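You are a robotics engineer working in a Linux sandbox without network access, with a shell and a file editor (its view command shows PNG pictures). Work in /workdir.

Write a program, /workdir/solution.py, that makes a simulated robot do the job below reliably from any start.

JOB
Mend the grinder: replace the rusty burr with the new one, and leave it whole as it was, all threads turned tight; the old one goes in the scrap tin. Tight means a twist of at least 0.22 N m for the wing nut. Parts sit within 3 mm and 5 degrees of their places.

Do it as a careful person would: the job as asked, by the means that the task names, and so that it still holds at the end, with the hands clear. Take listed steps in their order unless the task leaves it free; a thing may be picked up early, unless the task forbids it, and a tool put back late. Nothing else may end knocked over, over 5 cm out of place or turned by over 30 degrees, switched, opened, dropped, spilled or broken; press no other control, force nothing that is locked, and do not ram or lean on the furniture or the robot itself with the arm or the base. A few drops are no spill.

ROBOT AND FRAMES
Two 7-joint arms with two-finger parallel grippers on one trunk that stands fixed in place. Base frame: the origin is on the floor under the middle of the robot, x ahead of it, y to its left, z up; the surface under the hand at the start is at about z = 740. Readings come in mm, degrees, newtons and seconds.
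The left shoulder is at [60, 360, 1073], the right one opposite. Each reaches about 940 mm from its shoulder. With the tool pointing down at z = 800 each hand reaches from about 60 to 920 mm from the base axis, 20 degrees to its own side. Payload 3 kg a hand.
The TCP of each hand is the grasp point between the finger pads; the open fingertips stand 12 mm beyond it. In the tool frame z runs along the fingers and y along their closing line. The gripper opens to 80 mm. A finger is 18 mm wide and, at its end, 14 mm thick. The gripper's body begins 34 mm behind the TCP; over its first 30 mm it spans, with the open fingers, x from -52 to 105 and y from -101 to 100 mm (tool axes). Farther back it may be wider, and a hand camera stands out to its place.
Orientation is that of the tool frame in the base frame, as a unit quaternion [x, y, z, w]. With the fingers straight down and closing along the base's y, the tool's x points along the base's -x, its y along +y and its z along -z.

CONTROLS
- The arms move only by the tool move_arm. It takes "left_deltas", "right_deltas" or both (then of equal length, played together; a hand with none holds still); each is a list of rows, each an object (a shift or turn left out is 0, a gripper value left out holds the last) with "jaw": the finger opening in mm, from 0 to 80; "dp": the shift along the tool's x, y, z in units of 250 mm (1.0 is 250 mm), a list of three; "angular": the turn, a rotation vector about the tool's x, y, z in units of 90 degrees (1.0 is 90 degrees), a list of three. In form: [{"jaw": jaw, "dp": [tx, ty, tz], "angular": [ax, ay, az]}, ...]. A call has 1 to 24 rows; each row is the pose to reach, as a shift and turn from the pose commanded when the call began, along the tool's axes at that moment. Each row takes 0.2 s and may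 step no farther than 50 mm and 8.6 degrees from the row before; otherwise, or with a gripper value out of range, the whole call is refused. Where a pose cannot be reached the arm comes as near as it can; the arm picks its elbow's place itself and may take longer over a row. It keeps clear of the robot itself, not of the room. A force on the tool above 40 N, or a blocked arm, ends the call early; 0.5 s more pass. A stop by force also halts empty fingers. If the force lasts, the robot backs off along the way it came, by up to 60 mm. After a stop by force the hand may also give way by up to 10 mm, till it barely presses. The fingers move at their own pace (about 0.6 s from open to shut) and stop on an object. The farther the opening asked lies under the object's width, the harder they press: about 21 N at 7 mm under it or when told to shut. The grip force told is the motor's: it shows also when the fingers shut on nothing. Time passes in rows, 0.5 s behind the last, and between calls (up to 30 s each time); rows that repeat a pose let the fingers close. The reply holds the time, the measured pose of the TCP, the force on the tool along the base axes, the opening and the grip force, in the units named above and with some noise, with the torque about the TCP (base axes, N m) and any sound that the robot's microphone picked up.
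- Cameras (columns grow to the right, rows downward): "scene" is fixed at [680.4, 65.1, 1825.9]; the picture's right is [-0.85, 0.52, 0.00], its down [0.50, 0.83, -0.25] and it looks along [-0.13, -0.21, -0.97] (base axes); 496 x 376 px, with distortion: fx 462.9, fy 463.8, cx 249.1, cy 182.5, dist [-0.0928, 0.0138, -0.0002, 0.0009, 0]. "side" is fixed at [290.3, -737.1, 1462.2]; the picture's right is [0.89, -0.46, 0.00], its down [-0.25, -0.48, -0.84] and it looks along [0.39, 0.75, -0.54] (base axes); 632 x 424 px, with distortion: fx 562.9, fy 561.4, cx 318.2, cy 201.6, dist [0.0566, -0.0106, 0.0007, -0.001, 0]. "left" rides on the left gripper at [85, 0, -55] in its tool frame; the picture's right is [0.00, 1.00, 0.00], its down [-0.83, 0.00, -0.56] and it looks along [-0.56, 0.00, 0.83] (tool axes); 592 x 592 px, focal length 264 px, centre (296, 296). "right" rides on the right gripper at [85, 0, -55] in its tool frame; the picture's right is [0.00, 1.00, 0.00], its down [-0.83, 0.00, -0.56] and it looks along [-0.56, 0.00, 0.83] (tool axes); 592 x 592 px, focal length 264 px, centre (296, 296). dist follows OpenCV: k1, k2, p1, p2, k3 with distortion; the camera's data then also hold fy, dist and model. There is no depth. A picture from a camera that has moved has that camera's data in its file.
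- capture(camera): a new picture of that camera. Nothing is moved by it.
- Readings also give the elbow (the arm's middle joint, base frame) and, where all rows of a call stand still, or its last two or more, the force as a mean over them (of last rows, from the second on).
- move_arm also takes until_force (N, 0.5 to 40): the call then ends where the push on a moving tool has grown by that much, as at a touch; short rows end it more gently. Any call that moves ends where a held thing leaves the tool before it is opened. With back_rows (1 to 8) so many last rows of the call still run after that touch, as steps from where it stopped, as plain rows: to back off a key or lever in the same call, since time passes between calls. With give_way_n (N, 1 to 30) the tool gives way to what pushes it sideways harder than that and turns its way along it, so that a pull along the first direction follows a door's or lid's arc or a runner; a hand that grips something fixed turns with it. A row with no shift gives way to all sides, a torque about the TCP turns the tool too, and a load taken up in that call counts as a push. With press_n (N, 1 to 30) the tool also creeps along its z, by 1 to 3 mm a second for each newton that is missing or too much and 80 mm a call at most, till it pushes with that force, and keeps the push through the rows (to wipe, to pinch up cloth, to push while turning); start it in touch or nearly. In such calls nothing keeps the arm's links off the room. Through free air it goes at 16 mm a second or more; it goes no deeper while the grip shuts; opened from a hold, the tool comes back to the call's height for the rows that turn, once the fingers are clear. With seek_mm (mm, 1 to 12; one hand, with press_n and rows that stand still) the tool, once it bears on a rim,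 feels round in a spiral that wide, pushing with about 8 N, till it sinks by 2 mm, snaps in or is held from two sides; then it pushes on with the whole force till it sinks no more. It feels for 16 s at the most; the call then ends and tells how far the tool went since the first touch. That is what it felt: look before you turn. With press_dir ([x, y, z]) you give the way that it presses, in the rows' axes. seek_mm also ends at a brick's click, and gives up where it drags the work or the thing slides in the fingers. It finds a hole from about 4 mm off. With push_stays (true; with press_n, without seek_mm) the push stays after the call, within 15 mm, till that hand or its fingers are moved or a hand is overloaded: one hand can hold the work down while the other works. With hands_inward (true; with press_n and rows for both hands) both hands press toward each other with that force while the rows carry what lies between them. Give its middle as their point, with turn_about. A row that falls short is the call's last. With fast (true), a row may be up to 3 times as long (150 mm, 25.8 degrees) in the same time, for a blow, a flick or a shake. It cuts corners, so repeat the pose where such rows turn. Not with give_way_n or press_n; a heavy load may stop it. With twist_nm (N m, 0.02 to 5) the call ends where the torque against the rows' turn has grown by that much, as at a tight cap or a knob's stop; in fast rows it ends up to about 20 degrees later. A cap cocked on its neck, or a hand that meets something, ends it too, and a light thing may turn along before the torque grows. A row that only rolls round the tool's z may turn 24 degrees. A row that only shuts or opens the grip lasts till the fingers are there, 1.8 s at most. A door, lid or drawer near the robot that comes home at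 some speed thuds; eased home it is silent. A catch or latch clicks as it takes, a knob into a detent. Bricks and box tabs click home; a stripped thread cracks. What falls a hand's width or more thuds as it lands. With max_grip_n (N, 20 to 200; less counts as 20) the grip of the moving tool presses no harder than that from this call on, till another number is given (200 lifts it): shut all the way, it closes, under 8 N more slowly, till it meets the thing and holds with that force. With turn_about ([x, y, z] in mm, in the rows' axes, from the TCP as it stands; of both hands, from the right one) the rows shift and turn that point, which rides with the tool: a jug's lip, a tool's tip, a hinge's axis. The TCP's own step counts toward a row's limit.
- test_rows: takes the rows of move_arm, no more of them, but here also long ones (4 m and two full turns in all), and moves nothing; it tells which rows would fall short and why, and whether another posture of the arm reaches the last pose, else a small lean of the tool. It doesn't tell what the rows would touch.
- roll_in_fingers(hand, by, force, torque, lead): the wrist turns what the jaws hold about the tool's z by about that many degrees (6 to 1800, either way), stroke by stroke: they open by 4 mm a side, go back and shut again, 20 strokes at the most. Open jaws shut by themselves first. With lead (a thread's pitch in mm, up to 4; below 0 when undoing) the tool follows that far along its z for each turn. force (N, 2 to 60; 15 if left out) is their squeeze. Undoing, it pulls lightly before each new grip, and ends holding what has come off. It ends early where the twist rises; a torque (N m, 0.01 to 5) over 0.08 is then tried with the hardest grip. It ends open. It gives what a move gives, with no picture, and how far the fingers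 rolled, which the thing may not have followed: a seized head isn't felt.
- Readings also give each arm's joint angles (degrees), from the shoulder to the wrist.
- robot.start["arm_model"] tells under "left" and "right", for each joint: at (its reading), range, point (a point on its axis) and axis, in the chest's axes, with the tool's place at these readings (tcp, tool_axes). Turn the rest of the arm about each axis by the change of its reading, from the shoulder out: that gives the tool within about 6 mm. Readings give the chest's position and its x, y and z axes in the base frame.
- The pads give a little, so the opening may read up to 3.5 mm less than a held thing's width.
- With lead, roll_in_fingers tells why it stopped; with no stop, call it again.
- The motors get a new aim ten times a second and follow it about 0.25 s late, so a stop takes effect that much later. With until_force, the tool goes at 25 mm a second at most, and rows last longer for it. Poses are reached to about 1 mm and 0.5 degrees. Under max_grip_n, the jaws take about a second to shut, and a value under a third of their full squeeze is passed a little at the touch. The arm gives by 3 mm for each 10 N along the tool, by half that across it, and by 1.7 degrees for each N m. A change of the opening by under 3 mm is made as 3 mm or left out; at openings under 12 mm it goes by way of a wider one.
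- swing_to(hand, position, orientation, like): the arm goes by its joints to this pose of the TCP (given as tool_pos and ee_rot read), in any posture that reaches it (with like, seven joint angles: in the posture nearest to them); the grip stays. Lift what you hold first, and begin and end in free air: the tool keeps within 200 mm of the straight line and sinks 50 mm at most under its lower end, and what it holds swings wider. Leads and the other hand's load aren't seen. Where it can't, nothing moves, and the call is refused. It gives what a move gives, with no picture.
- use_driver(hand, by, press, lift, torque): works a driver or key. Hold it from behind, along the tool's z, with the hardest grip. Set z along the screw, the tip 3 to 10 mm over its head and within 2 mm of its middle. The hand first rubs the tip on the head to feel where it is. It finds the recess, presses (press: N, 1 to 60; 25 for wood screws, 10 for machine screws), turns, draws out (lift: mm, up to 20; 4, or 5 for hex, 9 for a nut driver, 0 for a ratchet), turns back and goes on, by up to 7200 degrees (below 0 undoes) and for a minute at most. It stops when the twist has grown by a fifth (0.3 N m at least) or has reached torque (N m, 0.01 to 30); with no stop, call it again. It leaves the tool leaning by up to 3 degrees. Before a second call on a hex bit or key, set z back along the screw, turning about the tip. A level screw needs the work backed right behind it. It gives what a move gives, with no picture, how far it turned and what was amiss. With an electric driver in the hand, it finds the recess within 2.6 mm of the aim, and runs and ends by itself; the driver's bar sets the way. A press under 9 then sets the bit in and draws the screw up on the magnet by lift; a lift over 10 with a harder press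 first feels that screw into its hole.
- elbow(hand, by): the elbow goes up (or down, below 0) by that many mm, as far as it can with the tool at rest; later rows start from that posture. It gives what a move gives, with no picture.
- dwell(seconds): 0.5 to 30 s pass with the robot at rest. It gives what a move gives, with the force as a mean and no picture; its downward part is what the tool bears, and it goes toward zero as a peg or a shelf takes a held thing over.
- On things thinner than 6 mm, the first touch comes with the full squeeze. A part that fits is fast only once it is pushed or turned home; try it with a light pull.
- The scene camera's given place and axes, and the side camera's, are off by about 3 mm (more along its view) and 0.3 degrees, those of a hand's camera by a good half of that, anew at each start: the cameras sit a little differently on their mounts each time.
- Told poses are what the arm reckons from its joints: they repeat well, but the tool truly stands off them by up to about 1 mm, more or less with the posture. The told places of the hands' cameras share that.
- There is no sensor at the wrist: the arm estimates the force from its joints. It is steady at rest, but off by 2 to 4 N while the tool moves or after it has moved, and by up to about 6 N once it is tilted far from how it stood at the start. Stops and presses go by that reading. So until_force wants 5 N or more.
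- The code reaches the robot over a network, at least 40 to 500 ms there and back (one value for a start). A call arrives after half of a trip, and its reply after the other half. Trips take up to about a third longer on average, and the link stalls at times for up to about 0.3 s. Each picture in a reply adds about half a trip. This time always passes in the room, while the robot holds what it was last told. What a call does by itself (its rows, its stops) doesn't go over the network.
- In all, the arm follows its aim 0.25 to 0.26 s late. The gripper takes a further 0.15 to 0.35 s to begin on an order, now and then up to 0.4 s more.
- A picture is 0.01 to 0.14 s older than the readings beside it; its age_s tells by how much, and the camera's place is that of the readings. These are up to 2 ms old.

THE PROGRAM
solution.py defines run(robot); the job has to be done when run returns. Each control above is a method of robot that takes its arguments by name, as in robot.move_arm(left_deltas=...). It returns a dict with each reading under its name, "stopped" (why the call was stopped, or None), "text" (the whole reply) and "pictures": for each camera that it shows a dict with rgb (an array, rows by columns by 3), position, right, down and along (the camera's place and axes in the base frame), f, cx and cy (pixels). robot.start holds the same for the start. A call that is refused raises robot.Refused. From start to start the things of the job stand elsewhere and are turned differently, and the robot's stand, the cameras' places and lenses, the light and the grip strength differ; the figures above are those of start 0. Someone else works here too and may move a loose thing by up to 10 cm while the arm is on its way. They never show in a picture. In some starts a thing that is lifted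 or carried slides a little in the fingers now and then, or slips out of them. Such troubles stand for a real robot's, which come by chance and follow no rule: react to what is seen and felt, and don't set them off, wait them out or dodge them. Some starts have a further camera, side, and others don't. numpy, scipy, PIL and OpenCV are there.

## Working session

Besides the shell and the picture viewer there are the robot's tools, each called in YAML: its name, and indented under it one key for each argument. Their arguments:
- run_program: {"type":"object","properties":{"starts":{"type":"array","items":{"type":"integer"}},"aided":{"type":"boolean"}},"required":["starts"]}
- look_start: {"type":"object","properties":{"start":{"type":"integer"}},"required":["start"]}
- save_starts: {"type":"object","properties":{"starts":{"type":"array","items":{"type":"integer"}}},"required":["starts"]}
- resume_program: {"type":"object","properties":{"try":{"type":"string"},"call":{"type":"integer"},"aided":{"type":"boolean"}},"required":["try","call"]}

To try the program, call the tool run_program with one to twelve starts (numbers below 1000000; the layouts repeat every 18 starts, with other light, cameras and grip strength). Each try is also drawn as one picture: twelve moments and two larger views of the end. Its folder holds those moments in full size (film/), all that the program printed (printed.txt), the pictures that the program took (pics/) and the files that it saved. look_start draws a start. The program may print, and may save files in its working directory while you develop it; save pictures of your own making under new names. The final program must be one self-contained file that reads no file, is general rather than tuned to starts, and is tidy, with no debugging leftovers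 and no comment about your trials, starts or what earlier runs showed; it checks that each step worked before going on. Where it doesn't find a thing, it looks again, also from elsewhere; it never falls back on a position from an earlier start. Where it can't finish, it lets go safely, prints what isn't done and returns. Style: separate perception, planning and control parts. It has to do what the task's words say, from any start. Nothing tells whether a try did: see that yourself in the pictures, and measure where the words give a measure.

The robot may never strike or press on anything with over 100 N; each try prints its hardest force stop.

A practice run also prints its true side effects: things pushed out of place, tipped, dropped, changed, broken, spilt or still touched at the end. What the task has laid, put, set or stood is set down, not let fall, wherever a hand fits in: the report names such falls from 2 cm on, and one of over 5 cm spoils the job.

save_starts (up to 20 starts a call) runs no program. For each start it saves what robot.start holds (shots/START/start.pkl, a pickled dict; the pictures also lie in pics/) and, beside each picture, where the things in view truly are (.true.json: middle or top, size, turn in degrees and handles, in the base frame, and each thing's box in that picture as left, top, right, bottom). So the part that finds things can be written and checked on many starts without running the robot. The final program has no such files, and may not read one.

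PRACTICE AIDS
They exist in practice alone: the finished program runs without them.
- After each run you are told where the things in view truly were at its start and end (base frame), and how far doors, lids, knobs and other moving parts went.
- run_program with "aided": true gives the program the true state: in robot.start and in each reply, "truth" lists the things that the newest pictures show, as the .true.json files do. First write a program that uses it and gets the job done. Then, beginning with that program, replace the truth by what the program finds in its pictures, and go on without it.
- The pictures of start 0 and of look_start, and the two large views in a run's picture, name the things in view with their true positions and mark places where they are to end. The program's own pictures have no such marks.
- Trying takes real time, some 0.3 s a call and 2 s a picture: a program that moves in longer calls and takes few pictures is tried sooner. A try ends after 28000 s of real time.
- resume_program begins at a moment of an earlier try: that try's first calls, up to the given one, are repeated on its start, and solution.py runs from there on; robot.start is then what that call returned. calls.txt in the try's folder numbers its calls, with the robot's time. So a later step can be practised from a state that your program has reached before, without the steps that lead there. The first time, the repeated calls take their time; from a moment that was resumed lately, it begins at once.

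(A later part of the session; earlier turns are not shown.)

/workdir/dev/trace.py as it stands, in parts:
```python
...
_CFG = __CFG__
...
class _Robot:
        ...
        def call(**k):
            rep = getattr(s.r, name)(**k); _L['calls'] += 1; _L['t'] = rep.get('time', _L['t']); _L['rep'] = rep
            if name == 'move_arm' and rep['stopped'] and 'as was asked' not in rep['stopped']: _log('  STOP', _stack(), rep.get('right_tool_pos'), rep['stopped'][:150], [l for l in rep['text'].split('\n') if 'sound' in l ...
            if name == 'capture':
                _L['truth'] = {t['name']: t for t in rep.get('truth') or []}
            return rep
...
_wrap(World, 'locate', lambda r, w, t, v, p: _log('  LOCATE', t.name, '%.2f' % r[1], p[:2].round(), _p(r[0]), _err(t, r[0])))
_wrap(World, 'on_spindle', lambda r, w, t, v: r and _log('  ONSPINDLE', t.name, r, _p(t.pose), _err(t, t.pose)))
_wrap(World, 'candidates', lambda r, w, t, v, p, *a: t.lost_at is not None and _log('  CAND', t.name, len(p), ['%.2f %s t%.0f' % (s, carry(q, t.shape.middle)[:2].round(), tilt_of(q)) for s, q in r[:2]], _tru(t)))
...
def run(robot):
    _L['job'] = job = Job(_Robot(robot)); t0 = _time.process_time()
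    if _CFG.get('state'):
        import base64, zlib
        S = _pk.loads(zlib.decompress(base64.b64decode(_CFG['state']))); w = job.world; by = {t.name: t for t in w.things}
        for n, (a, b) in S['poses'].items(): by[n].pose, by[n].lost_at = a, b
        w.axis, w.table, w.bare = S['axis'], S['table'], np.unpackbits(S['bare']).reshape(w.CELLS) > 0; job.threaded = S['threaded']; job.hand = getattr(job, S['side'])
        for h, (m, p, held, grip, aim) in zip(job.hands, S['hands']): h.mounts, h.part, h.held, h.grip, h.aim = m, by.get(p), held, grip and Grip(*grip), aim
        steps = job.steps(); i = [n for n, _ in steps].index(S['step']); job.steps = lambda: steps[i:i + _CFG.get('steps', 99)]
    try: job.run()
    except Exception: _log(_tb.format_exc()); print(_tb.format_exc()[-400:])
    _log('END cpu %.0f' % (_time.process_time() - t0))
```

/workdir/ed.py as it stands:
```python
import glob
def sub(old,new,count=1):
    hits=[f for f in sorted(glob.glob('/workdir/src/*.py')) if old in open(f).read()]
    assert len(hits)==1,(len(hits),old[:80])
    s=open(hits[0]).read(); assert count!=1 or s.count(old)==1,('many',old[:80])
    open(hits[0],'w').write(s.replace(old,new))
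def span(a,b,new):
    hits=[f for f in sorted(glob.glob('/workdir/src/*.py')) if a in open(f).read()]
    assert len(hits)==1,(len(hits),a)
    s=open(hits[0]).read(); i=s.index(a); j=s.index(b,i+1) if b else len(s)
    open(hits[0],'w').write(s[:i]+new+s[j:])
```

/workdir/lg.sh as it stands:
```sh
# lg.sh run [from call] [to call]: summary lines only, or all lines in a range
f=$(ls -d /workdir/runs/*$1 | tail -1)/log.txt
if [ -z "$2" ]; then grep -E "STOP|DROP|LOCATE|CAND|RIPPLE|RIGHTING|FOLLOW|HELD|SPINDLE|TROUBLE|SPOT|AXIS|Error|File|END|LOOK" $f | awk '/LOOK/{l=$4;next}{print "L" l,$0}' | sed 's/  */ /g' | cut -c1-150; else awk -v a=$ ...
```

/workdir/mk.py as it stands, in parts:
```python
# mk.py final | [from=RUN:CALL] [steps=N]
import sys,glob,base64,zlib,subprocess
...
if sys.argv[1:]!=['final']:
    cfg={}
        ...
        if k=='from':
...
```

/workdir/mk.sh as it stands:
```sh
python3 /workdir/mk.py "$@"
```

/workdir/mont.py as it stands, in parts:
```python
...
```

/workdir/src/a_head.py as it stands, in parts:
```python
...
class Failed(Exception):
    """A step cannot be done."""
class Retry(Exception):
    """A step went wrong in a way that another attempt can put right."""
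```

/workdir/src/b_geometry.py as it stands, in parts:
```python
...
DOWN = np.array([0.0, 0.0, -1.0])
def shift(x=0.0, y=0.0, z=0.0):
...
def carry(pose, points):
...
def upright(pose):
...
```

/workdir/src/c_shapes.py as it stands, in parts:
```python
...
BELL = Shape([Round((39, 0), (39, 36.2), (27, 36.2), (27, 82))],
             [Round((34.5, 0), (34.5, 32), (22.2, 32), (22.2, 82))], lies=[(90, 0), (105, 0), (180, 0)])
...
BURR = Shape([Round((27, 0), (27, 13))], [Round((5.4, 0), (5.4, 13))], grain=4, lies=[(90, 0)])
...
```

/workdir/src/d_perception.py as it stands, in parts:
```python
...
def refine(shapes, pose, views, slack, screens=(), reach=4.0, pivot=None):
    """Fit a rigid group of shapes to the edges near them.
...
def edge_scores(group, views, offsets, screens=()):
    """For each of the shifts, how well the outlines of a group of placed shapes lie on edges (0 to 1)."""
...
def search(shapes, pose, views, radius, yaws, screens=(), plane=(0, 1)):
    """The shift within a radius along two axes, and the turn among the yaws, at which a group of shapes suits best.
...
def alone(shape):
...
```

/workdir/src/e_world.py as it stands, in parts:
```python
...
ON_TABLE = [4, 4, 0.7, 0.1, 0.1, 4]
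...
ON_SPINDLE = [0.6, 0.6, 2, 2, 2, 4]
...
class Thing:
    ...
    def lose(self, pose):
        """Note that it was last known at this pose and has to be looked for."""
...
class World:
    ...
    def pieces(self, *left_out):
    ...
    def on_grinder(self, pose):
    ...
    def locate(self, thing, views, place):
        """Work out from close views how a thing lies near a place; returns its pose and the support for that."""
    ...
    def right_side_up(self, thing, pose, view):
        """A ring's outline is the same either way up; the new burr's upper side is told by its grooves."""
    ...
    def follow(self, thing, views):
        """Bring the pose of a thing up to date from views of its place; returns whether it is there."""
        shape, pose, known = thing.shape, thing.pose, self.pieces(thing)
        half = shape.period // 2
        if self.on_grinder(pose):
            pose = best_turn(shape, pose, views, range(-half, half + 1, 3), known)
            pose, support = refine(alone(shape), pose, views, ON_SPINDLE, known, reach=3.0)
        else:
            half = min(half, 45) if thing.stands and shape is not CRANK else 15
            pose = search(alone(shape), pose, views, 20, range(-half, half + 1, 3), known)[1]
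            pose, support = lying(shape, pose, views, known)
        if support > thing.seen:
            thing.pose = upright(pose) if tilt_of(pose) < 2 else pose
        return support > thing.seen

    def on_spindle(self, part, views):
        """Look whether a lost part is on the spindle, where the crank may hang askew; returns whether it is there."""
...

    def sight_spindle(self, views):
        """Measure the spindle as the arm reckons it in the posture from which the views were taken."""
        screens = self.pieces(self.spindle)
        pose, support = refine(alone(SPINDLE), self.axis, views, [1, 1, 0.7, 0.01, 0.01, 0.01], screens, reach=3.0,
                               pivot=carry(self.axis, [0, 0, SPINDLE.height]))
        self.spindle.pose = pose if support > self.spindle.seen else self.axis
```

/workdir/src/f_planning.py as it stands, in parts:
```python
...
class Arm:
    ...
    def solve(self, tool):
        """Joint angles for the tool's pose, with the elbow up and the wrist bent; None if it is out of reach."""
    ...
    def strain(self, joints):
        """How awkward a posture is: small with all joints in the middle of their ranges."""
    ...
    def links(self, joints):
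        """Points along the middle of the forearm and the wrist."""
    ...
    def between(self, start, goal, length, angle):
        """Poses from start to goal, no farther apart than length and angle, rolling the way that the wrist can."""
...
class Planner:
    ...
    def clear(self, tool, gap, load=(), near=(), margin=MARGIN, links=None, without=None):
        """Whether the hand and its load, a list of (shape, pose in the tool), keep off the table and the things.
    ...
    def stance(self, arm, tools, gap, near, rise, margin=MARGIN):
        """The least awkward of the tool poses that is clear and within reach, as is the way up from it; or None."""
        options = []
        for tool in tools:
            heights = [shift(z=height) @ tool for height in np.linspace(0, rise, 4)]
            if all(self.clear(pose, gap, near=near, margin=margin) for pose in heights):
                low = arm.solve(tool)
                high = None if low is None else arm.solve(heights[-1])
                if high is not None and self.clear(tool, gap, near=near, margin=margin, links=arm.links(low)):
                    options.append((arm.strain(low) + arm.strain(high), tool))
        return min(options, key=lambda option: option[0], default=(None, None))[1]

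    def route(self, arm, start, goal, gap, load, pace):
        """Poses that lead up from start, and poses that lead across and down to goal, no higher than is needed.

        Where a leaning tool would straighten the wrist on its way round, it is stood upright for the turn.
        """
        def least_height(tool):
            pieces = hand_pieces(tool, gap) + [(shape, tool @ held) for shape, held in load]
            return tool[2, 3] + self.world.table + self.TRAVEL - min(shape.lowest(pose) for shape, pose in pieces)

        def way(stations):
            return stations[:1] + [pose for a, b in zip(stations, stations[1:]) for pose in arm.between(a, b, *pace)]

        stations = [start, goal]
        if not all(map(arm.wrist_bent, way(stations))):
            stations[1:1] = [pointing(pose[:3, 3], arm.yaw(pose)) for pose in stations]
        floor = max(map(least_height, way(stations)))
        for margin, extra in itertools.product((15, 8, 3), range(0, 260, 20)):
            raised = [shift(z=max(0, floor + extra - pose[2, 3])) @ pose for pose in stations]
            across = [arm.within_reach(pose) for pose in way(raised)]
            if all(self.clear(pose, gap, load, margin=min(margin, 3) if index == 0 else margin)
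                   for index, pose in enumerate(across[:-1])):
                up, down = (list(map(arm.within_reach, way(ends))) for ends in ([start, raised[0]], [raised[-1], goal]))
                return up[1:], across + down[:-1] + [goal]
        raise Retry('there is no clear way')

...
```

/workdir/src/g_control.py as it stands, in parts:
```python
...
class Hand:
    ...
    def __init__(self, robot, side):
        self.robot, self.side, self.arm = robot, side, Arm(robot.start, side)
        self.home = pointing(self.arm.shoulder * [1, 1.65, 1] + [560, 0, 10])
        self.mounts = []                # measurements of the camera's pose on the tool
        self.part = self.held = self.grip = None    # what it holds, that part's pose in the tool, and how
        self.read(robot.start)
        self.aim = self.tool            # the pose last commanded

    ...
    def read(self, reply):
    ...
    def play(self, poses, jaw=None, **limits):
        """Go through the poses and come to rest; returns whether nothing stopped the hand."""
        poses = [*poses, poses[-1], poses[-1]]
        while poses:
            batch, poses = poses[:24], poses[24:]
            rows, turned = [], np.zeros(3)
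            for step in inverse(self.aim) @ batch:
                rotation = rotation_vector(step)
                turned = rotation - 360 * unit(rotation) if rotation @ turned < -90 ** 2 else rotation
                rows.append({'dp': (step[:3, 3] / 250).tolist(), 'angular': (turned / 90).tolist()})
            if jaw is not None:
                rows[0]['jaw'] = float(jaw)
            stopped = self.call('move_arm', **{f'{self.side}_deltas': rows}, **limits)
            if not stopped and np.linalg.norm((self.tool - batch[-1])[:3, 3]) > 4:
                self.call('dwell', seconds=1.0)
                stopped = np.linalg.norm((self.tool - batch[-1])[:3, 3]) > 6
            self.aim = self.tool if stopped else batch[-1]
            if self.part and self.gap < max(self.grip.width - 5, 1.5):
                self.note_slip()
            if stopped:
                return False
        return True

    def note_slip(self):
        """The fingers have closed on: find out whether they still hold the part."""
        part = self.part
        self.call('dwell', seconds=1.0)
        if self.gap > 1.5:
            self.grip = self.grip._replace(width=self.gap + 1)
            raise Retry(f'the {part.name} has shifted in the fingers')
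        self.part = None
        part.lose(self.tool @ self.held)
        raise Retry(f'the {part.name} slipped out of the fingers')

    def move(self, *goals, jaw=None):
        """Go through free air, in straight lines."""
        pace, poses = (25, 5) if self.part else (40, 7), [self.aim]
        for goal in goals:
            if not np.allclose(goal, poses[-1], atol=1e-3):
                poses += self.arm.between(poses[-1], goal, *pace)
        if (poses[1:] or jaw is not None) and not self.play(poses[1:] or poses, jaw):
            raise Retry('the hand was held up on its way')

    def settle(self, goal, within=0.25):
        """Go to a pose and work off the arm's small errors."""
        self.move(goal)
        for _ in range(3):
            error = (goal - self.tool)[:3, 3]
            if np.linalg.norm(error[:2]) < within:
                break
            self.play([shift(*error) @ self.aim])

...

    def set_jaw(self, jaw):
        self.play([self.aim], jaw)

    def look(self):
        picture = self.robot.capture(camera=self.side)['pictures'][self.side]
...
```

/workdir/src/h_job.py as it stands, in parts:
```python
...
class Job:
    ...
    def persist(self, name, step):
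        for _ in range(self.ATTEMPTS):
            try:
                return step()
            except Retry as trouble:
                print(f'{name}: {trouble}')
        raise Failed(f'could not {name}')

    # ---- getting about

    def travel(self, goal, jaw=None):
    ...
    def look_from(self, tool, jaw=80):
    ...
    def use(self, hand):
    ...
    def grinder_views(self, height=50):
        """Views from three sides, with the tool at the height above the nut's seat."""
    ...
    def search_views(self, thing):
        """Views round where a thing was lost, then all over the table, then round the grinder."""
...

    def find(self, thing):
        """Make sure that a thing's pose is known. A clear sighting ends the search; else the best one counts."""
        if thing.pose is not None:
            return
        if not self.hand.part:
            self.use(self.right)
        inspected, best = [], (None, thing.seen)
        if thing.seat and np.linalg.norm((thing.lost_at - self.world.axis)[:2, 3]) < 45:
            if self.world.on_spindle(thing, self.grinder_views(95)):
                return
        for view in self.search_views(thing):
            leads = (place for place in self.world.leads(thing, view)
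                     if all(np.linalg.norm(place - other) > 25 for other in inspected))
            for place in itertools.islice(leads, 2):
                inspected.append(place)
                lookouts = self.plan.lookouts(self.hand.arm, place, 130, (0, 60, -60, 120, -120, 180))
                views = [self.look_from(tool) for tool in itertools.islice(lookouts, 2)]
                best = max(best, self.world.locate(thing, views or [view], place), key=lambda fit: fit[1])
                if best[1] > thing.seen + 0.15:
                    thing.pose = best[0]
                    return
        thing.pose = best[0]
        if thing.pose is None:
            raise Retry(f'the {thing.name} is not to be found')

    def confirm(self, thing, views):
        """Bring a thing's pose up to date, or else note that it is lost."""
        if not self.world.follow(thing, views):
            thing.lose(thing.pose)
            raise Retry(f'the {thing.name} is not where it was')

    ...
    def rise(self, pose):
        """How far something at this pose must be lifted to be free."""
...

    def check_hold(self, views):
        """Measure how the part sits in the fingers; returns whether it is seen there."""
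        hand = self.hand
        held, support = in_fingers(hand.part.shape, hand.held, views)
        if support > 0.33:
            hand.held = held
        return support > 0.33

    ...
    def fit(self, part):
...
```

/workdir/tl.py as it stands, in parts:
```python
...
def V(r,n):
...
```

View /workdir/v/a.png

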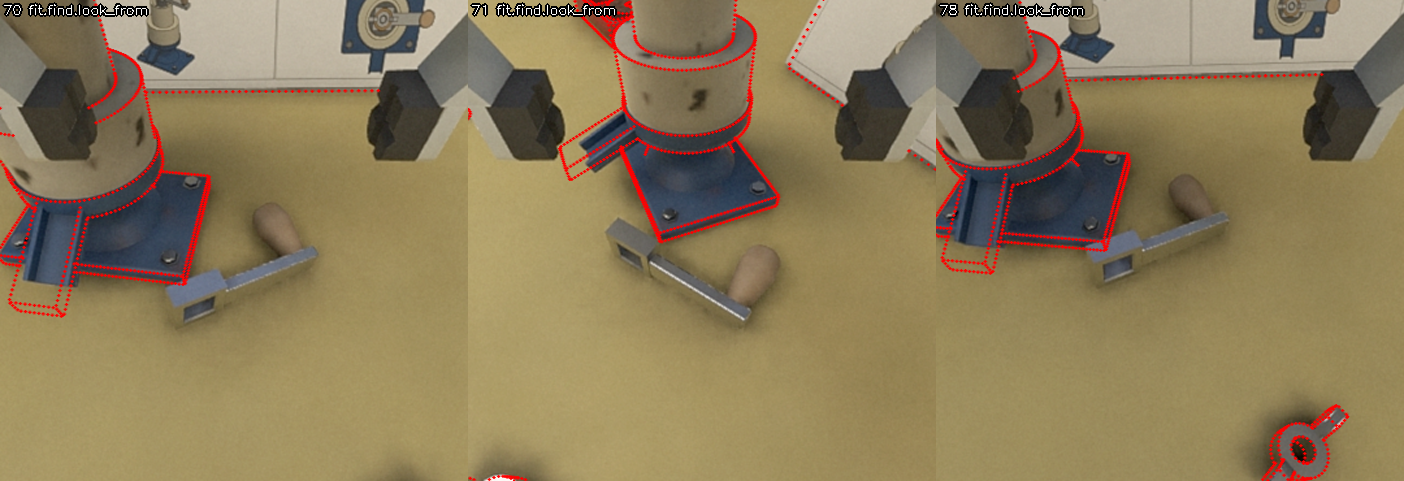

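```bash
cd /workdir && cat > e2.py <<'EOF'
from ed import *
sub('''    """A step went wrong in a way that another attempt can put right."""
''','''    """A step went wrong in a way that another attempt can put right."""


class Slip(Retry):
    """The fingers have closed in on the part that they held."""
''')
sub("""            if self.part and self.gap < max(self.grip.width - 5, 1.5):
                self.note_slip()
""","""            if self.part and self.gap < max(self.grip.width - 5, 1.5):
                raise Slip(f'the {self.part.name} slipped')
""")
span("    def note_slip(self):","    def move(self","")
span('''        """Go through free air, in straight lines."""''',"    def settle(",'''        """Go through free air, in straight lines; slowly and by feel if the hand has just been held up."""
        pace, poses = (25, 5) if self.part else (40, 7), [self.aim]
        for goal in goals:
            if not np.allclose(goal, poses[-1], atol=1e-3):
                poses += self.arm.between(poses[-1], goal, *pace)
        if poses[1:] or jaw is not None:
            limits = {'until_force': 15} if self.wary else {}
            self.wary = max(0, self.wary - 1)
            if not self.play(poses[1:] or poses, jaw, **limits):
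                self.wary = 3
                raise Retry('the hand was held up on its way')

''')
sub("""        self.read(robot.start)
""","""        self.wary = 0                   # how many of the next moves are to be made by feel
        self.read(robot.start)
""")
sub("""    def set_jaw(self, jaw):
        self.play([self.aim], jaw)
""","""    def set_jaw(self, jaw):
        if not any(self.play([self.aim], jaw) for _ in range(3)):
            raise Retry('the fingers were held up')
""")
sub("""            except Retry as trouble:
                print(f'{name}: {trouble}')
        raise Failed(f'could not {name}')
""","""            except Retry as trouble:
                print(f'{name}: {trouble}')
                if isinstance(trouble, Slip):
                    self.sort_out_slip()
        raise Failed(f'could not {name}')
""")
sub('''    def check_hold(self, views):''','''    def sort_out_slip(self):
        """Find out what the fingers have closed on: a narrower place of the part, nothing, or the grinder."""
        hand = self.hand
        hand.call('dwell', seconds=1.0)
        at_grinder = self.world.on_grinder(hand.tool) and self.rise(hand.tool) > 0
        if hand.gap > 1.5 and not at_grinder:
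            hand.grip = hand.grip._replace(width=hand.gap + 1)
            return
        part, hand.part = hand.part, None
        part.lose(hand.tool @ hand.held)
        if at_grinder:
            hand.set_jaw(hand.grip.opening)

    def check_hold(self, views):''')
span('''        """The least awkward of the tool poses that is clear''',"    def route(",'''        """The least awkward of the tool poses that is clear and within reach, as is the way up from it; or None."""
        def free(tool, heights, room):
            return all(self.clear(shift(z=height) @ tool, gap, near=near, margin=room) for height in heights)

        options = []
        for tool in tools:
            if free(tool, np.linspace(0, rise, 4), margin):
                low = arm.solve(tool)
                high = None if low is None else arm.solve(shift(z=rise) @ tool)
                if high is not None and self.clear(tool, gap, near=near, margin=margin, links=arm.links(low)):
                    options.append((arm.strain(low) + arm.strain(high), tool))
        ranked = (tool for _, tool in sorted(options, key=lambda option: option[0]))
        return next((tool for tool in ranked if free(tool, range(10, 260, 20), min(margin, 5))), None)

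''')
span("    def find(self, thing):","    def confirm(",'''    def close_views(self, place, height):
        """Views of a place from two sides, as far as the hand gets there."""
        lookouts = self.plan.lookouts(self.hand.arm, place, height, (0, 60, -60, 120, -120, 180))
        return [self.look_from(tool) for tool in itertools.islice(lookouts, 2)]

    def find_perched(self, thing):
        """Look whether a part lost over the grinder is on the spindle, or a burr lost near the bell on top of that."""
        world, bell = self.world, self.world.bell
        if thing.seat and np.linalg.norm((thing.lost_at - world.axis)[:2, 3]) < 45:
            return world.on_spindle(thing, self.grinder_views(95))
        if thing.shape is BURR:
            self.find(bell)
            if bell.stands and np.linalg.norm((thing.lost_at - bell.pose)[:2, 3]) < 130:
                views = self.close_views(carry(bell.pose, [0, 0, BELL.height + 20]), 200)
                if views:
                    self.confirm(bell, views)
                    return world.on_bell(thing, views)
        return False

    def find(self, thing):
        """Make sure that a thing's pose is known. A clear sighting ends the search; else the best one counts."""
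        if thing.pose is not None:
            return
        if not self.hand.part:
            self.use(self.right)
        if self.find_perched(thing):
            return
        inspected, best = [], (None, thing.seen)
        for view in self.search_views(thing):
            leads = (place for place in self.world.leads(thing, view)
                     if all(np.linalg.norm(place - other) > 25 for other in inspected))
            for place in itertools.islice(leads, 2):
                inspected.append(place)
                if views := self.close_views(place, 130):
                    best = max(best, self.world.locate(thing, views, place), key=lambda fit: fit[1])
                if best[1] > thing.seen + 0.07:
                    thing.pose = best[0]
                    return
        thing.pose = best[0]
        if thing.pose is None:
            raise Retry(f'the {thing.name} is not to be found')

''')
sub('''    def sight_spindle(self, views):''','''    def on_bell(self, burr, views):
        """Look whether a lost burr lies on top of the bell; returns whether it does."""
        known = self.pieces(burr)
        pose = search(alone(BURR), upright(self.bell.pose) @ shift(z=BELL.height), views, 18, [0], known)[1]
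        pose, support = refine(alone(BURR), pose, views, ON_TABLE, known, reach=3.0)
        if support > burr.seen + 0.1:
            burr.pose = self.right_side_up(burr, upright(pose), views[-1])
        return burr.pose is not None

    def sight_spindle(self, views):''')
EOF
python3 e2.py && sed -i "s/_wrap(World, 'on_spindle'/_wrap(World, 'on_bell', lambda r, w, t, v: _log('  ONBELL LOCATE', t.name, r, _L['sup'][-1], _p(t.pose), _err(t, t.pose)))\n_wrap(World, 'on_spindle'/" dev/trace.py && sh mk.sh && grep -n '.\{121,\}' src/*.py | cut -c1-150
cat > t7.py <<'EOF'
from tl import *
import re,tl
_r=refine
def rf(*a,**k):
    p,s=_r(*a,**k); LOG.append(round(float(s),2)); return p,s
tl.refine=rf
for d in sorted(glob.glob('runs/024_start*'))[:8]:
    out=[]; last=None
    for l in open(d+'/log.txt'):
        m=re.search(r'LOOK (\d+)',l)
        if m: last=int(m[1])
        m=re.search(r'FOLLOW (bell|new burr|rusty burr) True',l)
        if m:
            v=V(d,last); w=v.w
            if v.part or w.bell.pose is None or w.on_grinder(w.bell.pose): continue
            b=w.old_burr if m[1]=='rusty burr' else w.new_burr
            on=m[1]!='bell' and np.linalg.norm((b.pose-w.bell.pose)[:2,3])<20
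            if m[1]!='bell' and not on: continue
            b.pose=None; LOG=[]; w.on_bell(b,[v]); out.append(f"{'T' if on else 'f'}{LOG[-1]}")
    print(d[-7:],*out)
EOF
python3 t7.py
```

```text
start45 f0.49 T0.85 T0.82 T0.77 T0.87 T0.86 T0.68 f0.37 f0.57
start46 f0.29 T0.77 T0.85 T0.78 T0.88 T0.78 T0.63 f0.22 f0.32 f0.07 f0.06 f0.06 f0.08
start47 f0.5 T0.85 T0.81 T0.81 T0.8 T0.84 T0.7 f0.21 f0.52
start48 f0.56 T0.86 T0.83 T0.82 T0.85 T0.88 T0.64 f0.34 f0.67
start49 f0.46 T0.86 T0.89 T0.88 T0.89 T0.9 T0.76 f0.37 f0.54
start50 f0.31 T0.82 T0.84 T0.87 T0.85 T0.82 T0.78 f0.3 f0.67
start51 f0.37
start52 f0.53 T0.84 T0.88 T0.87 T0.87 T0.91 T0.67 f0.28 f0.81
```

```bash
cd /workdir && python3 - <<'EOF'
s=open('dev/trace.py').read()
s=s.replace("    try: job.run()\n","    if _CFG.get('exp'): return exec(_CFG['exp'], {**globals(), 'job': job, 'w': job.world})\n    try: job.run()\n")
open('dev/trace.py','w').write(s)
EOF
ls runs/024_start55/s*.pkl runs/024_start50/s*.pkl runs/024_start51/s*.pkl runs/024_start46/s*.pkl | sed 's/runs.024_//' | tr '\n' ' '; grep STEP runs/024_start55/log.txt | tail -8; grep STEP runs/024_start50/log.txt | sed -n 7,10p;  grep STEP runs/024_start46/log.txt | tail -6
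sh mk.sh from=024_start55:329 steps=1
```

```text
start46/s0000.pkl start46/s0007.pkl start46/s0014.pkl start46/s0067.pkl start46/s0093.pkl start46/s0111.pkl start46/s0133.pkl start46/s0160.pkl start46/s0183.pkl start46/s0236.pkl start46/s0298.pkl start46/s0326.pkl start46/s0341.pkl start46/s0368.pkl start46/s0402.pkl start46/s0418.pkl start46/s0448.pkl start50/s0000.pkl start50/s0007.pkl start50/s0014.pkl start50/s0075.pkl start50/s0091.pkl start50/s0111.pkl start50/s0129.pkl start50/s0156.pkl start50/s0201.pkl start50/s0253.pkl start50/s0281.pkl start50/s0307.pkl start50/s0340.pkl start50/s0378.pkl start50/s0483.pkl start50/s0492.pkl start51/s0000.pkl start51/s0007.pkl start51/s0014.pkl start51/s0081.pkl start51/s0103.pkl start51/s0128.pkl start51/s0149.pkl start51/s0173.pkl start51/s0187.pkl start51/s0188.pkl start51/s0189.pkl start51/s0190.pkl start51/s0191.pkl start51/s0192.pkl start51/s0193.pkl start51/s0194.pkl start51/s0195.pkl start51/s0196.pkl start51/s0197.pkl start51/s0198.pkl start51/s0199.pkl start51/s0200.pkl start51/s0201.pkl start51/s0202.pkl start51/s0203.pkl start51/s0204.pkl start51/s0205.pkl start51/s0206.pkl start51/s0208.pkl start55/s0000.pkl start55/s0007.pkl start55/s0014.pkl start55/s0074.pkl start55/s0086.pkl start55/s0095.pkl start55/s0097.pkl start55/s0099.pkl start55/s0101.pkl start55/s0119.pkl start55/s0146.pkl start55/s0149.pkl start55/s0168.pkl start55/s0190.pkl start55/s0213.pkl start55/s0254.pkl start55/s0289.pkl start55/s0330.pkl start55/s0362.pkl c190 444s STEP take off the runner
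c213 492s STEP put the rusty burr in the tin
c254 590s STEP put the rusty burr in the tin
c289 679s STEP fit the new burr
c330 757s STEP fit the new burr
c362 841s STEP set down what is held
c362 841s STEP let go
c362 841s STEP withdraw
c129 307s STEP take off the runner
c156 357s STEP put the rusty burr in the tin
c201 460s STEP fit the new burr
c253 554s STEP fit the runner
c368 877s STEP fit the bell
c402 972s STEP fit the crank
c418 1008s STEP fit the crank
c448 1162s STEP set down what is held
c448 1162s STEP let go
c448 1162s STEP withdrawTraceback (most recent call last):
  File "/workdir/mk.py", line 9, in <module>
    r,c=v.split(':'); cfg['state']=base64.b64encode(zlib.compress(open(sorted(glob.glob(f'/workdir/runs/*{r}'))[-1]+f'/s{int(c):04d}.pkl','rb').read())).decode()
                                                                  ~~~~^^^^^^^^^^^^^^^^^^^^^^^^^^^^^^^^^^^^^^^^^^^^^^^^^^^^^^^^^^^^^^^^^^^^^^^^^
FileNotFoundError: [Errno 2] No such file or directory: '/workdir/runs/024_start55/s0329.pkl'
```

resume_program:
  try: "024_start55"
  call: 330
  aided: true

```text
start 55: the program ran to its end; ended at 1312 s after 134 calls; force stops 4, the hardest at 60 N; side effects: none; picture: runs/025_start55/film.png
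truly, at the start (base frame, mm): burr middle [673.0, -58.0, 746.0], turned -116.0 degrees; grinder runner middle [720.0, -190.0, 861.0], turned -90.0 degrees; grinder bell middle [720.0, -190.0, 841.0], turned -90.0 degrees; grinder crank middle [720.0, -223.0, 916.0], turned -90.0 degrees; brass bush middle [720.0, -190.0, 909.0], turned -90.0 degrees; wing nut middle [720.0, -190.0, 924.0], turned -90.0 degrees; scrap tin top [660.0, 108.0, 744.0], turned -93.0 degrees; scrap tin middle [660.0, 108.0, 752.0], turned -93.0 degrees
truly, at the end (base frame, mm): burr middle [453.0, 84.0, 828.0], turned -108.0 degrees; grinder runner middle [590.0, -540.0, 784.0], turned -150.0 degrees; grinder bell middle [451.0, 81.0, 781.0], turned -33.0 degrees; grinder crank middle [491.0, -100.0, 764.0], turned 150.0 degrees; brass bush middle [710.0, -420.0, 744.0], turned -89.0 degrees; wing nut middle [569.0, -361.0, 751.0], turned 138.0 degrees; rusty burr middle [661.0, 109.0, 750.0], turned -36.0 degrees; scrap tin top [661.0, 108.0, 744.0], turned -92.0 degrees; folded teal t-shirt middle [572.0, 705.0, 771.0], turned -89.0 degrees; folded teal t-shirt middle [575.0, 709.0, 750.0], turned -91.0 degrees
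find the things: the new burr is not to be seen
find the things: the new burr is not to be seen
find the things: the new burr is not to be seen
find the things: the new burr is not to be seen
find the things: the new burr is not to be seen
find the things: the new burr is not to be seen
find the things: the new burr is not to be seen
find the things: the new burr is not to be seen
find the things: the new burr is not to be seen
find the things: the new burr is not to be seen
Stopped: could not find the things. Not done: find the things; measure the grinder; take off the wing nut; take off the bush; take off the crank; take off the bell; take off the runner; put the rusty burr in the tin; fit the new burr; fit the runner; fit the bell; fit the crank; fit the bush; screw the wing nut tight; check the work.
```

```bash
cd /workdir && sh mk.sh from=024_start55:330 steps=1 && echo ok
```

```text
ok
```

resume_program:
  try: "024_start55"
  call: 330
  aided: true

```text
start 55: the program ran to its end; ended at 830 s after 34 calls; force stops 0; side effects: none; picture: runs/026_start55/film.png
truly, at the start (base frame, mm): burr middle [673.0, -58.0, 746.0], turned -116.0 degrees; grinder runner middle [720.0, -190.0, 861.0], turned -90.0 degrees; grinder bell middle [720.0, -190.0, 841.0], turned -90.0 degrees; grinder crank middle [720.0, -223.0, 916.0], turned -90.0 degrees; brass bush middle [720.0, -190.0, 909.0], turned -90.0 degrees; wing nut middle [720.0, -190.0, 924.0], turned -90.0 degrees; scrap tin top [660.0, 108.0, 744.0], turned -93.0 degrees; scrap tin middle [660.0, 108.0, 752.0], turned -93.0 degrees
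truly, at the end (base frame, mm): burr middle [720.0, -189.0, 811.0], turned -167.0 degrees; grinder runner middle [590.0, -540.0, 784.0], turned -150.0 degrees; grinder bell middle [451.0, 81.0, 781.0], turned -33.0 degrees; grinder crank middle [491.0, -100.0, 764.0], turned 150.0 degrees; brass bush middle [710.0, -420.0, 744.0], turned -89.0 degrees; wing nut middle [569.0, -361.0, 751.0], turned 138.0 degrees; rusty burr middle [661.0, 109.0, 750.0], turned -36.0 degrees; scrap tin top [661.0, 108.0, 744.0], turned -92.0 degrees; folded teal t-shirt middle [572.0, 705.0, 771.0], turned -89.0 degrees; folded teal t-shirt middle [575.0, 709.0, 750.0], turned -91.0 degrees
Done: the new burr is fitted, the nut is tight and the rusty burr is in the tin.
```

```bash
cd /workdir && sh lg.sh 026_start55 | head -12; sh mk.sh from=024_start50:156 "exp='''
b=w.new_burr; keep=b.pose
for yaws in ((0,60),(-60,60),(120,180)):
    views=[job.look_from(t) for t in job.plan.lookouts(job.hand.arm, carry(w.bell.pose,[0,0,BELL.height+20]), 200, yaws)]
    b.pose=None; w.follow(w.bell,views); w.on_bell(b,views)
'''" && echo ok
```

```text
L2 c5 768s FOLLOW bell True 0.65 [451.9 80.5 740.5] y150.5 t0.0 err [ 0.9 -0.5 0.5] tyaw -33 ttilt 0
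L2 c5 768s RIPPLE 0.265
L2 c5 768s ONBELL LOCATE new burr True 0.86 [453.5 83.3 822.8] y150.6 t0.0 err [ 0.5 -0.7 1.3] tyaw -108 ttilt 0
L3 c7 774s FOLLOW new burr True 0.94 [453.1 83.8 822.4] y150.6 t0.0 err [ 0.1 -0.2 0.9] tyaw -108 ttilt 0
L4 c9 776s FOLLOW new burr True 0.86 [453. 83.9 822.3] y150.6 t0.0 err [-0. -0.1 0.8] tyaw -108 ttilt 0
L6 c20 799s SPINDLE 0.73 [-0.08, 0.97, -0.04]
L6 c20 799s HELD new burr [0.78, 0.78] [ 0.2 -0.1 -0. ] [-0.2 -0.2 -0.2] err [ 0.1 -0. 0.8] tyaw -169 ttilt 0
L7 c22 802s HELD new burr [0.78, 0.78] [ 0.2 -0.1 -0.1] [-0.2 -0.3 -0.2] err [ 0.1 0. -0. ] tyaw -169 ttilt 0
L8 c31 822s FOLLOW new burr True 0.8 [ 719.9 -189.2 805.2] y89.8 t0.0 err [-0.1 -0.2 0.7] tyaw -167 ttilt 0
L8 c34 830s END cpu 4Traceback (most recent call last):
  File "/workdir/mk.py", line 7, in <module>
    k,v=a.split('=')
    ^^^
ValueError: too many values to unpack (expected 2)
```

resume_program:
  try: "024_start50"
  call: 156
  aided: true

```text
start 50: the program ran to its end; ended at 1003 s after 212 calls; force stops 0; side effects: none; picture: runs/027_start50/film.png
truly, at the start (base frame, mm): burr middle [585.0, 32.0, 746.0], turned -63.0 degrees; grinder runner middle [670.0, -140.0, 861.0], turned -90.0 degrees; grinder bell middle [670.0, -140.0, 841.0], turned -90.0 degrees; grinder crank middle [670.0, -173.0, 916.0], turned -90.0 degrees; brass bush middle [670.0, -140.0, 909.0], turned -90.0 degrees; wing nut middle [670.0, -140.0, 924.0], turned -90.0 degrees; scrap tin top [721.0, 58.0, 744.0], turned -82.0 degrees
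truly, at the end (base frame, mm): burr middle [784.0, -192.0, 746.0], turned -59.0 degrees; grinder runner middle [490.0, 180.0, 784.0], turned -90.0 degrees; grinder bell middle [450.0, -80.0, 781.0], turned -61.0 degrees; grinder crank middle [630.0, -499.0, 764.0], turned 60.0 degrees; brass bush middle [730.0, -360.0, 744.0], turned -135.0 degrees; wing nut middle [569.0, -341.0, 751.0], turned 136.0 degrees; rusty burr middle [670.0, -140.0, 811.0], turned -90.0 degrees; scrap tin top [721.0, 58.0, 744.0], turned -82.0 degrees; folded teal t-shirt middle [522.0, 755.0, 771.0], turned -89.0 degrees; folded teal t-shirt middle [525.0, 759.0, 750.0], turned -91.0 degrees
fit the new burr: the hand was held up on its way
fit the new burr: the bell is not where it was
fit the new burr: the hand was held up on its way
fit the new burr: the hand was held up on its way
fit the new burr: the new burr is not where it was
fit the new burr: the hand was held up on its way
fit the new burr: the hand was held up on its way
Stopped: no hand can get at the new burr. Not done: fit the new burr.
```

```bash
cd /workdir && sh lg.sh 027_start50 | head -12
```

```text
L c2 364s TROUBLE the hand was held up on its way
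L2 c7 378s FOLLOW bell False 0.04 [450.9 80.5 740.1] y151.3 t0.0 err [ -0.1 160.5 0.1] tyaw -62 ttilt 0
L2 c7 378s TROUBLE the bell is not where it was
L3 c9 382s CAND bell 8 ['0.76 [449. -78.] t0', '0.40 [1025. 400.] t105'] truth [451. -80. 781.] t0
L5 c13 395s CAND bell 1 ['0.72 [449. -79.] t0', '0.28 [466. -66.] t105'] truth [451. -80. 781.] t0
L5 c13 395s CAND bell 1 ['0.73 [449. -81.] t0', '0.26 [446. -59.] t105'] truth [451. -80. 781.] t0
L5 c13 395s LOCATE bell 0.49 [449. -78.] [448.7 -79.4 739.1] y-2.3 t0.1 err [-2.2 0.7 -0.9] tyaw -62 ttilt 0
L7 c17 414s CAND bell 1 ['0.23 [596. 47.] t105', '0.20 [595. 48.] t90'] truth [451. -80. 781.] t0
L7 c17 414s CAND bell 1 ['0.12 [586. 46.] t90', '0.10 [585. 31.] t180'] truth [451. -80. 781.] t0
L7 c17 414s LOCATE bell 0.13 [579. 56.] [574.1 16. 786.6] y144.2 t102.1 err [146.6 128.5 -3. ] tyaw -62 ttilt 0
L8 c19 428s CAND bell 7 ['0.72 [448. -80.] t0', '0.38 [694. 34.] t90'] truth [451. -80. 781.] t0
L10 c23 446s CAND bell 1 ['0.43 [695. 36.] t90', '0.27 [715. 37.] t105'] truth [451. -80. 781.] t0
```

```bash
cd /workdir && sed -i "s/k,v=a.split('=')/k,v=a.split('=',1)/" mk.py && sh mk.sh from=024_start50:156 "exp='''
b=w.new_burr; keep=b.pose
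for yaws in ((0,60),(-60,60),(120,180)):
    views=[job.look_from(t) for t in job.plan.lookouts(job.hand.arm, carry(w.bell.pose,[0,0,BELL.height+20]), 200, yaws)]
    b.pose=None; w.follow(w.bell,views); w.on_bell(b,views)
'''" && echo ok
```

```text
ok
```

resume_program:
  try: "024_start50"
  call: 156
  aided: true

```text
start 50: the program ran to its end; ended at 381 s after 12 calls; force stops 0; side effects: none; picture: runs/028_start50/film.png
truly, at the start (base frame, mm): burr middle [585.0, 32.0, 746.0], turned -63.0 degrees; grinder runner middle [670.0, -140.0, 861.0], turned -90.0 degrees; grinder bell middle [670.0, -140.0, 841.0], turned -90.0 degrees; grinder crank middle [670.0, -173.0, 916.0], turned -90.0 degrees; brass bush middle [670.0, -140.0, 909.0], turned -90.0 degrees; wing nut middle [670.0, -140.0, 924.0], turned -90.0 degrees; scrap tin top [721.0, 58.0, 744.0], turned -82.0 degrees
truly, at the end (base frame, mm): burr middle [585.0, 32.0, 746.0], turned -63.0 degrees; grinder runner middle [490.0, 180.0, 784.0], turned -90.0 degrees; grinder bell middle [451.0, -80.0, 781.0], turned -62.0 degrees; grinder crank middle [630.0, -499.0, 764.0], turned 60.0 degrees; brass bush middle [730.0, -360.0, 744.0], turned -135.0 degrees; wing nut middle [569.0, -341.0, 751.0], turned 136.0 degrees; rusty burr middle [670.0, -140.0, 811.0], turned -90.0 degrees; scrap tin top [721.0, 58.0, 744.0], turned -82.0 degrees; scrap tin middle [721.0, 58.0, 752.0], turned -82.0 degrees; folded teal t-shirt middle [522.0, 755.0, 771.0], turned -89.0 degrees; folded teal t-shirt middle [525.0, 759.0, 750.0], turned -91.0 degrees
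```

```bash
cd /workdir && sh lg.sh 028_start50 | head -12
```

```text
L2 c4 364s FOLLOW bell True 0.82 [450.5 -79.6 740.9] y136.5 t0.0 err [-0.5 0.4 0.9] tyaw -62 ttilt 0
L2 c4 364s ONBELL LOCATE new burr False 0.36 None 
L4 c8 375s FOLLOW bell True 0.74 [450.5 -79.8 741.1] y138.0 t0.0 err [-0.5 0.2 1.1] tyaw -62 ttilt 0
L4 c8 375s ONBELL LOCATE new burr False 0.29 None 
L6 c12 381s FOLLOW bell True 0.83 [450. -79.5 741. ] y141.7 t0.0 err [-1. 0.5 1. ] tyaw -62 ttilt 0
L6 c12 381s ONBELL LOCATE new burr False 0.35 None 
```

```bash
cd /workdir && python3 - <<'EOF'
from ed import *
sub("""                if views:
                    self.confirm(bell, views)""","""                if len(views) > 1:
                    self.confirm(bell, views)""")
EOF
sh mk.sh from=024_start51:173 steps=1 && echo ok
```

```text
ok
```

resume_program:
  try: "024_start51"
  call: 173
  aided: true

```text
start 51: the program ran to its end; ended at 779 s after 105 calls; force stops 0; side effects: none; picture: runs/029_start51/film.png
truly, at the start (base frame, mm): burr middle [651.0, -131.0, 746.0], turned 151.0 degrees; grinder runner middle [720.0, 10.0, 861.0], turned -90.0 degrees; grinder bell middle [720.0, 10.0, 841.0], turned -90.0 degrees; grinder crank middle [720.0, -23.0, 916.0], turned -90.0 degrees; brass bush middle [720.0, 10.0, 909.0], turned -90.0 degrees; wing nut middle [720.0, 10.0, 924.0], turned -90.0 degrees; scrap tin top [645.0, 279.0, 744.0], turned -102.0 degrees; scrap tin middle [645.0, 279.0, 752.0], turned -102.0 degrees
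truly, at the end (base frame, mm): burr middle [651.0, -131.0, 746.0], turned 151.0 degrees; grinder runner middle [570.0, -440.0, 784.0], turned -150.0 degrees; grinder bell middle [470.0, -200.0, 781.0], turned -28.0 degrees; grinder crank middle [711.0, -300.0, 764.0], turned 60.0 degrees; brass bush middle [490.0, -41.0, 744.0], turned -104.0 degrees; wing nut middle [510.0, 100.0, 751.0], turned -179.0 degrees; rusty burr middle [720.0, 11.0, 811.0], turned -89.0 degrees; scrap tin top [645.0, 279.0, 744.0], turned -102.0 degrees; folded teal t-shirt middle [572.0, 905.0, 771.0], turned -89.0 degrees
put the rusty burr in the tin: the rusty burr slipped
put the rusty burr in the tin: the rusty burr is not where it was
put the rusty burr in the tin: the rusty burr is not where it was
put the rusty burr in the tin: the rusty burr is not where it was
put the rusty burr in the tin: the rusty burr is not where it was
put the rusty burr in the tin: the rusty burr is not where it was
put the rusty burr in the tin: the rusty burr is not where it was
put the rusty burr in the tin: the rusty burr is not where it was
put the rusty burr in the tin: the rusty burr is not where it was
put the rusty burr in the tin: the rusty burr is not where it was
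Stopped: could not put the rusty burr in the tin. Not done: put the rusty burr in the tin.
```

```bash
cd /workdir && sh lg.sh 029_start51 | head -8; sh mk.sh from=024_start46:418 steps=1 && echo ok
```

```text
L1 c3 402s FOLLOW rusty burr True 0.73 [719.7 10.4 804.8] y-90.2 t0.0 err [-0.3 0.4 0.3] tyaw -90 ttilt 0
L1 c10 415s STOP scrap.fetch.take [719.9, 4.8, 856.7] stopped in row 8 (right hand): the held thing left the tool; the commanded pose is now the measu
L1 c10 415s TROUBLE the rusty burr slipped
L4 c20 438s ONSPINDLE rusty burr True [719.8 10.7 807.4] y-84.0 t0.9 err [-0.3 -0.3 2.9] tyaw -89 ttilt 0
L5 c22 458s FOLLOW rusty burr False 0.29 [719.8 10.7 807.4] y-84.0 t0.9 err [-0.3 -0.3 2.9] tyaw -89 ttilt 0
L5 c22 458s TROUBLE the rusty burr is not where it was
L8 c30 477s ONSPINDLE rusty burr True [720.2 10.6 806.9] y-92.3 t1.2 err [ 0.1 -0.4 2.4] tyaw -89 ttilt 0
L9 c32 497s FOLLOW rusty burr False 0.28 [720.2 10.6 806.9] y-92.3 t1.2 err [ 0.1 -0.4 2.4] tyaw -89 ttilt 0
ok
```

```bash
cd /workdir && python3 - <<'EOF'
from ed import *
sub("""            pose, support = refine(alone(shape), pose, views, ON_SPINDLE, known, reach=3.0)
        else:
""","""            rises = np.outer(np.arange(-5, 5.1, 0.5), -DOWN)
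            other = shift(*rises[edge_scores([(shape, pose)], views, rises, known).argmax()]) @ pose
            same, other = (refine(alone(shape), start, views, ON_SPINDLE, known, reach=3.0) for start in (pose, other))
            pose, support = other if other[1] > same[1] + 0.05 else same
        else:
""")
EOF
sh mk.sh from=024_start51:173 steps=1 && echo ok
```

```text
ok
```

resume_program:
  try: "024_start51"
  call: 173
  aided: true

```text
start 51: the program ran to its end; ended at 509 s after 55 calls; force stops 0; side effects: none; picture: runs/030_start51/film.png
truly, at the start (base frame, mm): burr middle [651.0, -131.0, 746.0], turned 151.0 degrees; grinder runner middle [720.0, 10.0, 861.0], turned -90.0 degrees; grinder bell middle [720.0, 10.0, 841.0], turned -90.0 degrees; grinder crank middle [720.0, -23.0, 916.0], turned -90.0 degrees; brass bush middle [720.0, 10.0, 909.0], turned -90.0 degrees; wing nut middle [720.0, 10.0, 924.0], turned -90.0 degrees; scrap tin top [645.0, 279.0, 744.0], turned -102.0 degrees; scrap tin middle [645.0, 279.0, 752.0], turned -102.0 degrees
truly, at the end (base frame, mm): burr middle [651.0, -131.0, 746.0], turned 151.0 degrees; grinder runner middle [570.0, -440.0, 784.0], turned -150.0 degrees; grinder bell middle [470.0, -200.0, 781.0], turned -28.0 degrees; grinder crank middle [711.0, -300.0, 764.0], turned 60.0 degrees; brass bush middle [490.0, -41.0, 744.0], turned -104.0 degrees; wing nut middle [510.0, 100.0, 751.0], turned -179.0 degrees; rusty burr middle [645.0, 280.0, 750.0], turned 24.0 degrees; scrap tin top [645.0, 279.0, 744.0], turned -102.0 degrees
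Done: the new burr is fitted, the nut is tight and the rusty burr is in the tin.
```

```bash
cd /workdir && sh lg.sh 030_start51 | head -8; sh mk.sh from=024_start46:418 steps=1 && echo ok
```

```text
L1 c3 402s FOLLOW rusty burr True 0.75 [719.7 10.5 804.8] y-90.1 t0.0 err [-0.3 0.5 0.3] tyaw -90 ttilt 0
L2 c16 430s HELD rusty burr [0.69, 0.68] [ 0.3 0. -0.1] [ 0. -0.6 -0.1] err [-0.4 -0.1 0. ] tyaw -29 ttilt 0
L2 c16 430s FOLLOW bell True 0.62 [ 469.5 -200.9 740.2] y149.5 t0.0 err [-0.5 -0.9 0.2] tyaw -28 ttilt 0
L3 c22 440s FOLLOW rusty burr True 0.88 [ 469.3 -200.8 822.2] y149.3 t0.0 err [-0.7 0.2 0.7] tyaw -30 ttilt 0
L5 c30 461s FOLLOW rusty burr True 0.76 [ 470.3 -201.3 821.2] y149.1 t0.0 err [ 0.3 -0.3 -0.3] tyaw -30 ttilt 0
L6 c32 462s FOLLOW rusty burr True 0.76 [ 470.6 -200.3 822.9] y143.5 t0.0 err [0.6 0.7 1.4] tyaw -30 ttilt 0
L7 c46 490s HELD rusty burr [0.55, 0.56] [-0.2 -0. 0.4] [0.1 0.4 0.4] err [0.3 0.4 0.5] tyaw 24 ttilt 0
L7 c46 490s FOLLOW scrap tin True 0.4 [645.3 280.7 741.2] y77.8 t0.0 
ok
```

resume_program:
  try: "024_start46"
  call: 418
  aided: true

```text
start 46: the program ran to its end; ended at 1216 s after 70 calls; force stops 0; side effects: none; picture: runs/031_start46/film.png
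truly, at the start (base frame, mm): burr middle [806.0, -142.0, 746.0], turned -36.0 degrees; grinder runner middle [720.0, -190.0, 861.0], turned -90.0 degrees; grinder bell middle [720.0, -190.0, 841.0], turned -90.0 degrees; grinder crank middle [720.0, -223.0, 916.0], turned -90.0 degrees; brass bush middle [720.0, -190.0, 909.0], turned -90.0 degrees; wing nut middle [720.0, -190.0, 924.0], turned -90.0 degrees; scrap tin top [755.0, 93.0, 744.0], turned -80.0 degrees
truly, at the end (base frame, mm): burr middle [719.0, -190.0, 811.0], turned 160.0 degrees; grinder runner middle [720.0, -189.0, 861.0], turned -91.0 degrees; grinder bell middle [720.0, -190.0, 841.0], turned 153.0 degrees; grinder crank middle [720.0, -224.0, 915.0], turned -91.0 degrees; brass bush middle [549.0, -41.0, 744.0], turned -105.0 degrees; wing nut middle [569.0, -361.0, 751.0], turned 135.0 degrees; rusty burr middle [755.0, 93.0, 750.0], turned -34.0 degrees; scrap tin top [755.0, 93.0, 744.0], turned -80.0 degrees; folded teal t-shirt middle [572.0, 705.0, 771.0], turned -89.0 degrees; folded teal t-shirt middle [575.0, 709.0, 750.0], turned -91.0 degrees
fit the crank: the crank is not where it was
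Done: the new burr is fitted, the nut is tight and the rusty burr is in the tin.
```

```bash
cd /workdir && sh lg.sh 031_start46 | grep -v CAND | head -24; ls runs/029_start51/s*.pkl | head -3; sed -n '183,188p' runs/029_start51/calls.txt; grep STEP runs/029_start51/log.txt | head -2
```

```text
L3 c6 1027s LOCATE crank 0.52 [ 692. -276.] [ 653.3 -263.4 755.4] y-54.2 t84.1 err [1.3 1.2 0.7] tyaw -54 ttilt 85
L3 c6 1027s RIGHTING crank ('right', 24, 'l5', array([-34., -68., 2.]))
L4 c10 1053s FOLLOW crank True 0.63 [ 651.1 -264.1 754.3] y-54.8 t83.1 err [-1. 0.1 -0.7] tyaw -54 ttilt 85
L5 c12 1055s FOLLOW crank True 0.59 [ 651.3 -264.2 754.6] y-54.8 t83.7 err [-0.9 -0. -0.7] tyaw -54 ttilt 85
L6 c24 1096s HELD crank [0.64, 0.64] [-0.5 0.1 0.1] [ 0.1 -1.5 0. ] err [-0.3 -0.1 -1.6] tyaw -25 ttilt 28
L7 c29 1106s FOLLOW crank False 0.39 [ 720.7 -386.3 740.5] y-24.2 t0.1 err [ 5.6 14.3 0.9] tyaw -30 ttilt 0
L7 c29 1106s TROUBLE the crank is not where it was
L10 c37 1132s LOCATE crank 0.60 [ 744. -413.] [ 716.4 -397.6 740.1] y-29.8 t0.0 err [-0.2 0.2 0.7] tyaw -30 ttilt 0
L11 c39 1154s FOLLOW crank True 0.71 [ 717. -398. 739.] y-30.3 t2.1 err [-0.7 -0.4 0.6] tyaw -30 ttilt 0
L12 c41 1156s FOLLOW crank True 0.65 [ 717.1 -398. 738.7] y-30.3 t0.0 err [ 0.3 -0.5 -0.8] tyaw -30 ttilt 0
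L14 c51 1178s SPINDLE 0.65 [0.06, -0.17, -0.68]
L14 c51 1178s FOLLOW runner True 0.5 [ 719.8 -189.2 816.1] y89.3 t0.0 err [-0.2 0.8 -0.9] tyaw -90 ttilt 0
L14 c51 1178s HELD crank [0.58, 0.58] [ 0.2 -0. 0.9] [-0.3 -0.6 -0.1] err [-0.3 -0.7 -1.6] tyaw -90 ttilt 0
L15 c54 1185s HELD crank [0.59, 0.58] [-0. -0. 1.] [-0.4 -0.7 -0.1] err [ 0.2 -1.3 -1.2] tyaw -91 ttilt 1
L16 c61 1195s HELD crank [0.6, 0.6] [-0.2 -0. 1.1] [-0.5 -0.8 -0.1] err [-0.2 -1.3 -0.8] tyaw -91 ttilt 1
L17 c69 1210s FOLLOW crank True 0.72 [ 720.3 -190.4 892.2] y-91.0 t3.0 err [-0.2 -0.4 -0.1] tyaw -91 ttilt 5
L17 c70 1216s END cpu 64
runs/029_start51/s0000.pkl
runs/029_start51/s0012.pkl
runs/029_start51/s0022.pkl
183 415.3 s move_arm
184 416.9 s dwell
185 418.8 s move_arm
186 420.5 s move_arm
187 425.9 s move_arm
188 429.1 s move_arm
c0 0s STEP put the rusty burr in the tin
c12 419s STEP put the rusty burr in the tin
```

```bash
cd /workdir && sh mk.sh from=029_start51:12 steps=1 && echo ok
```

```text
ok
```

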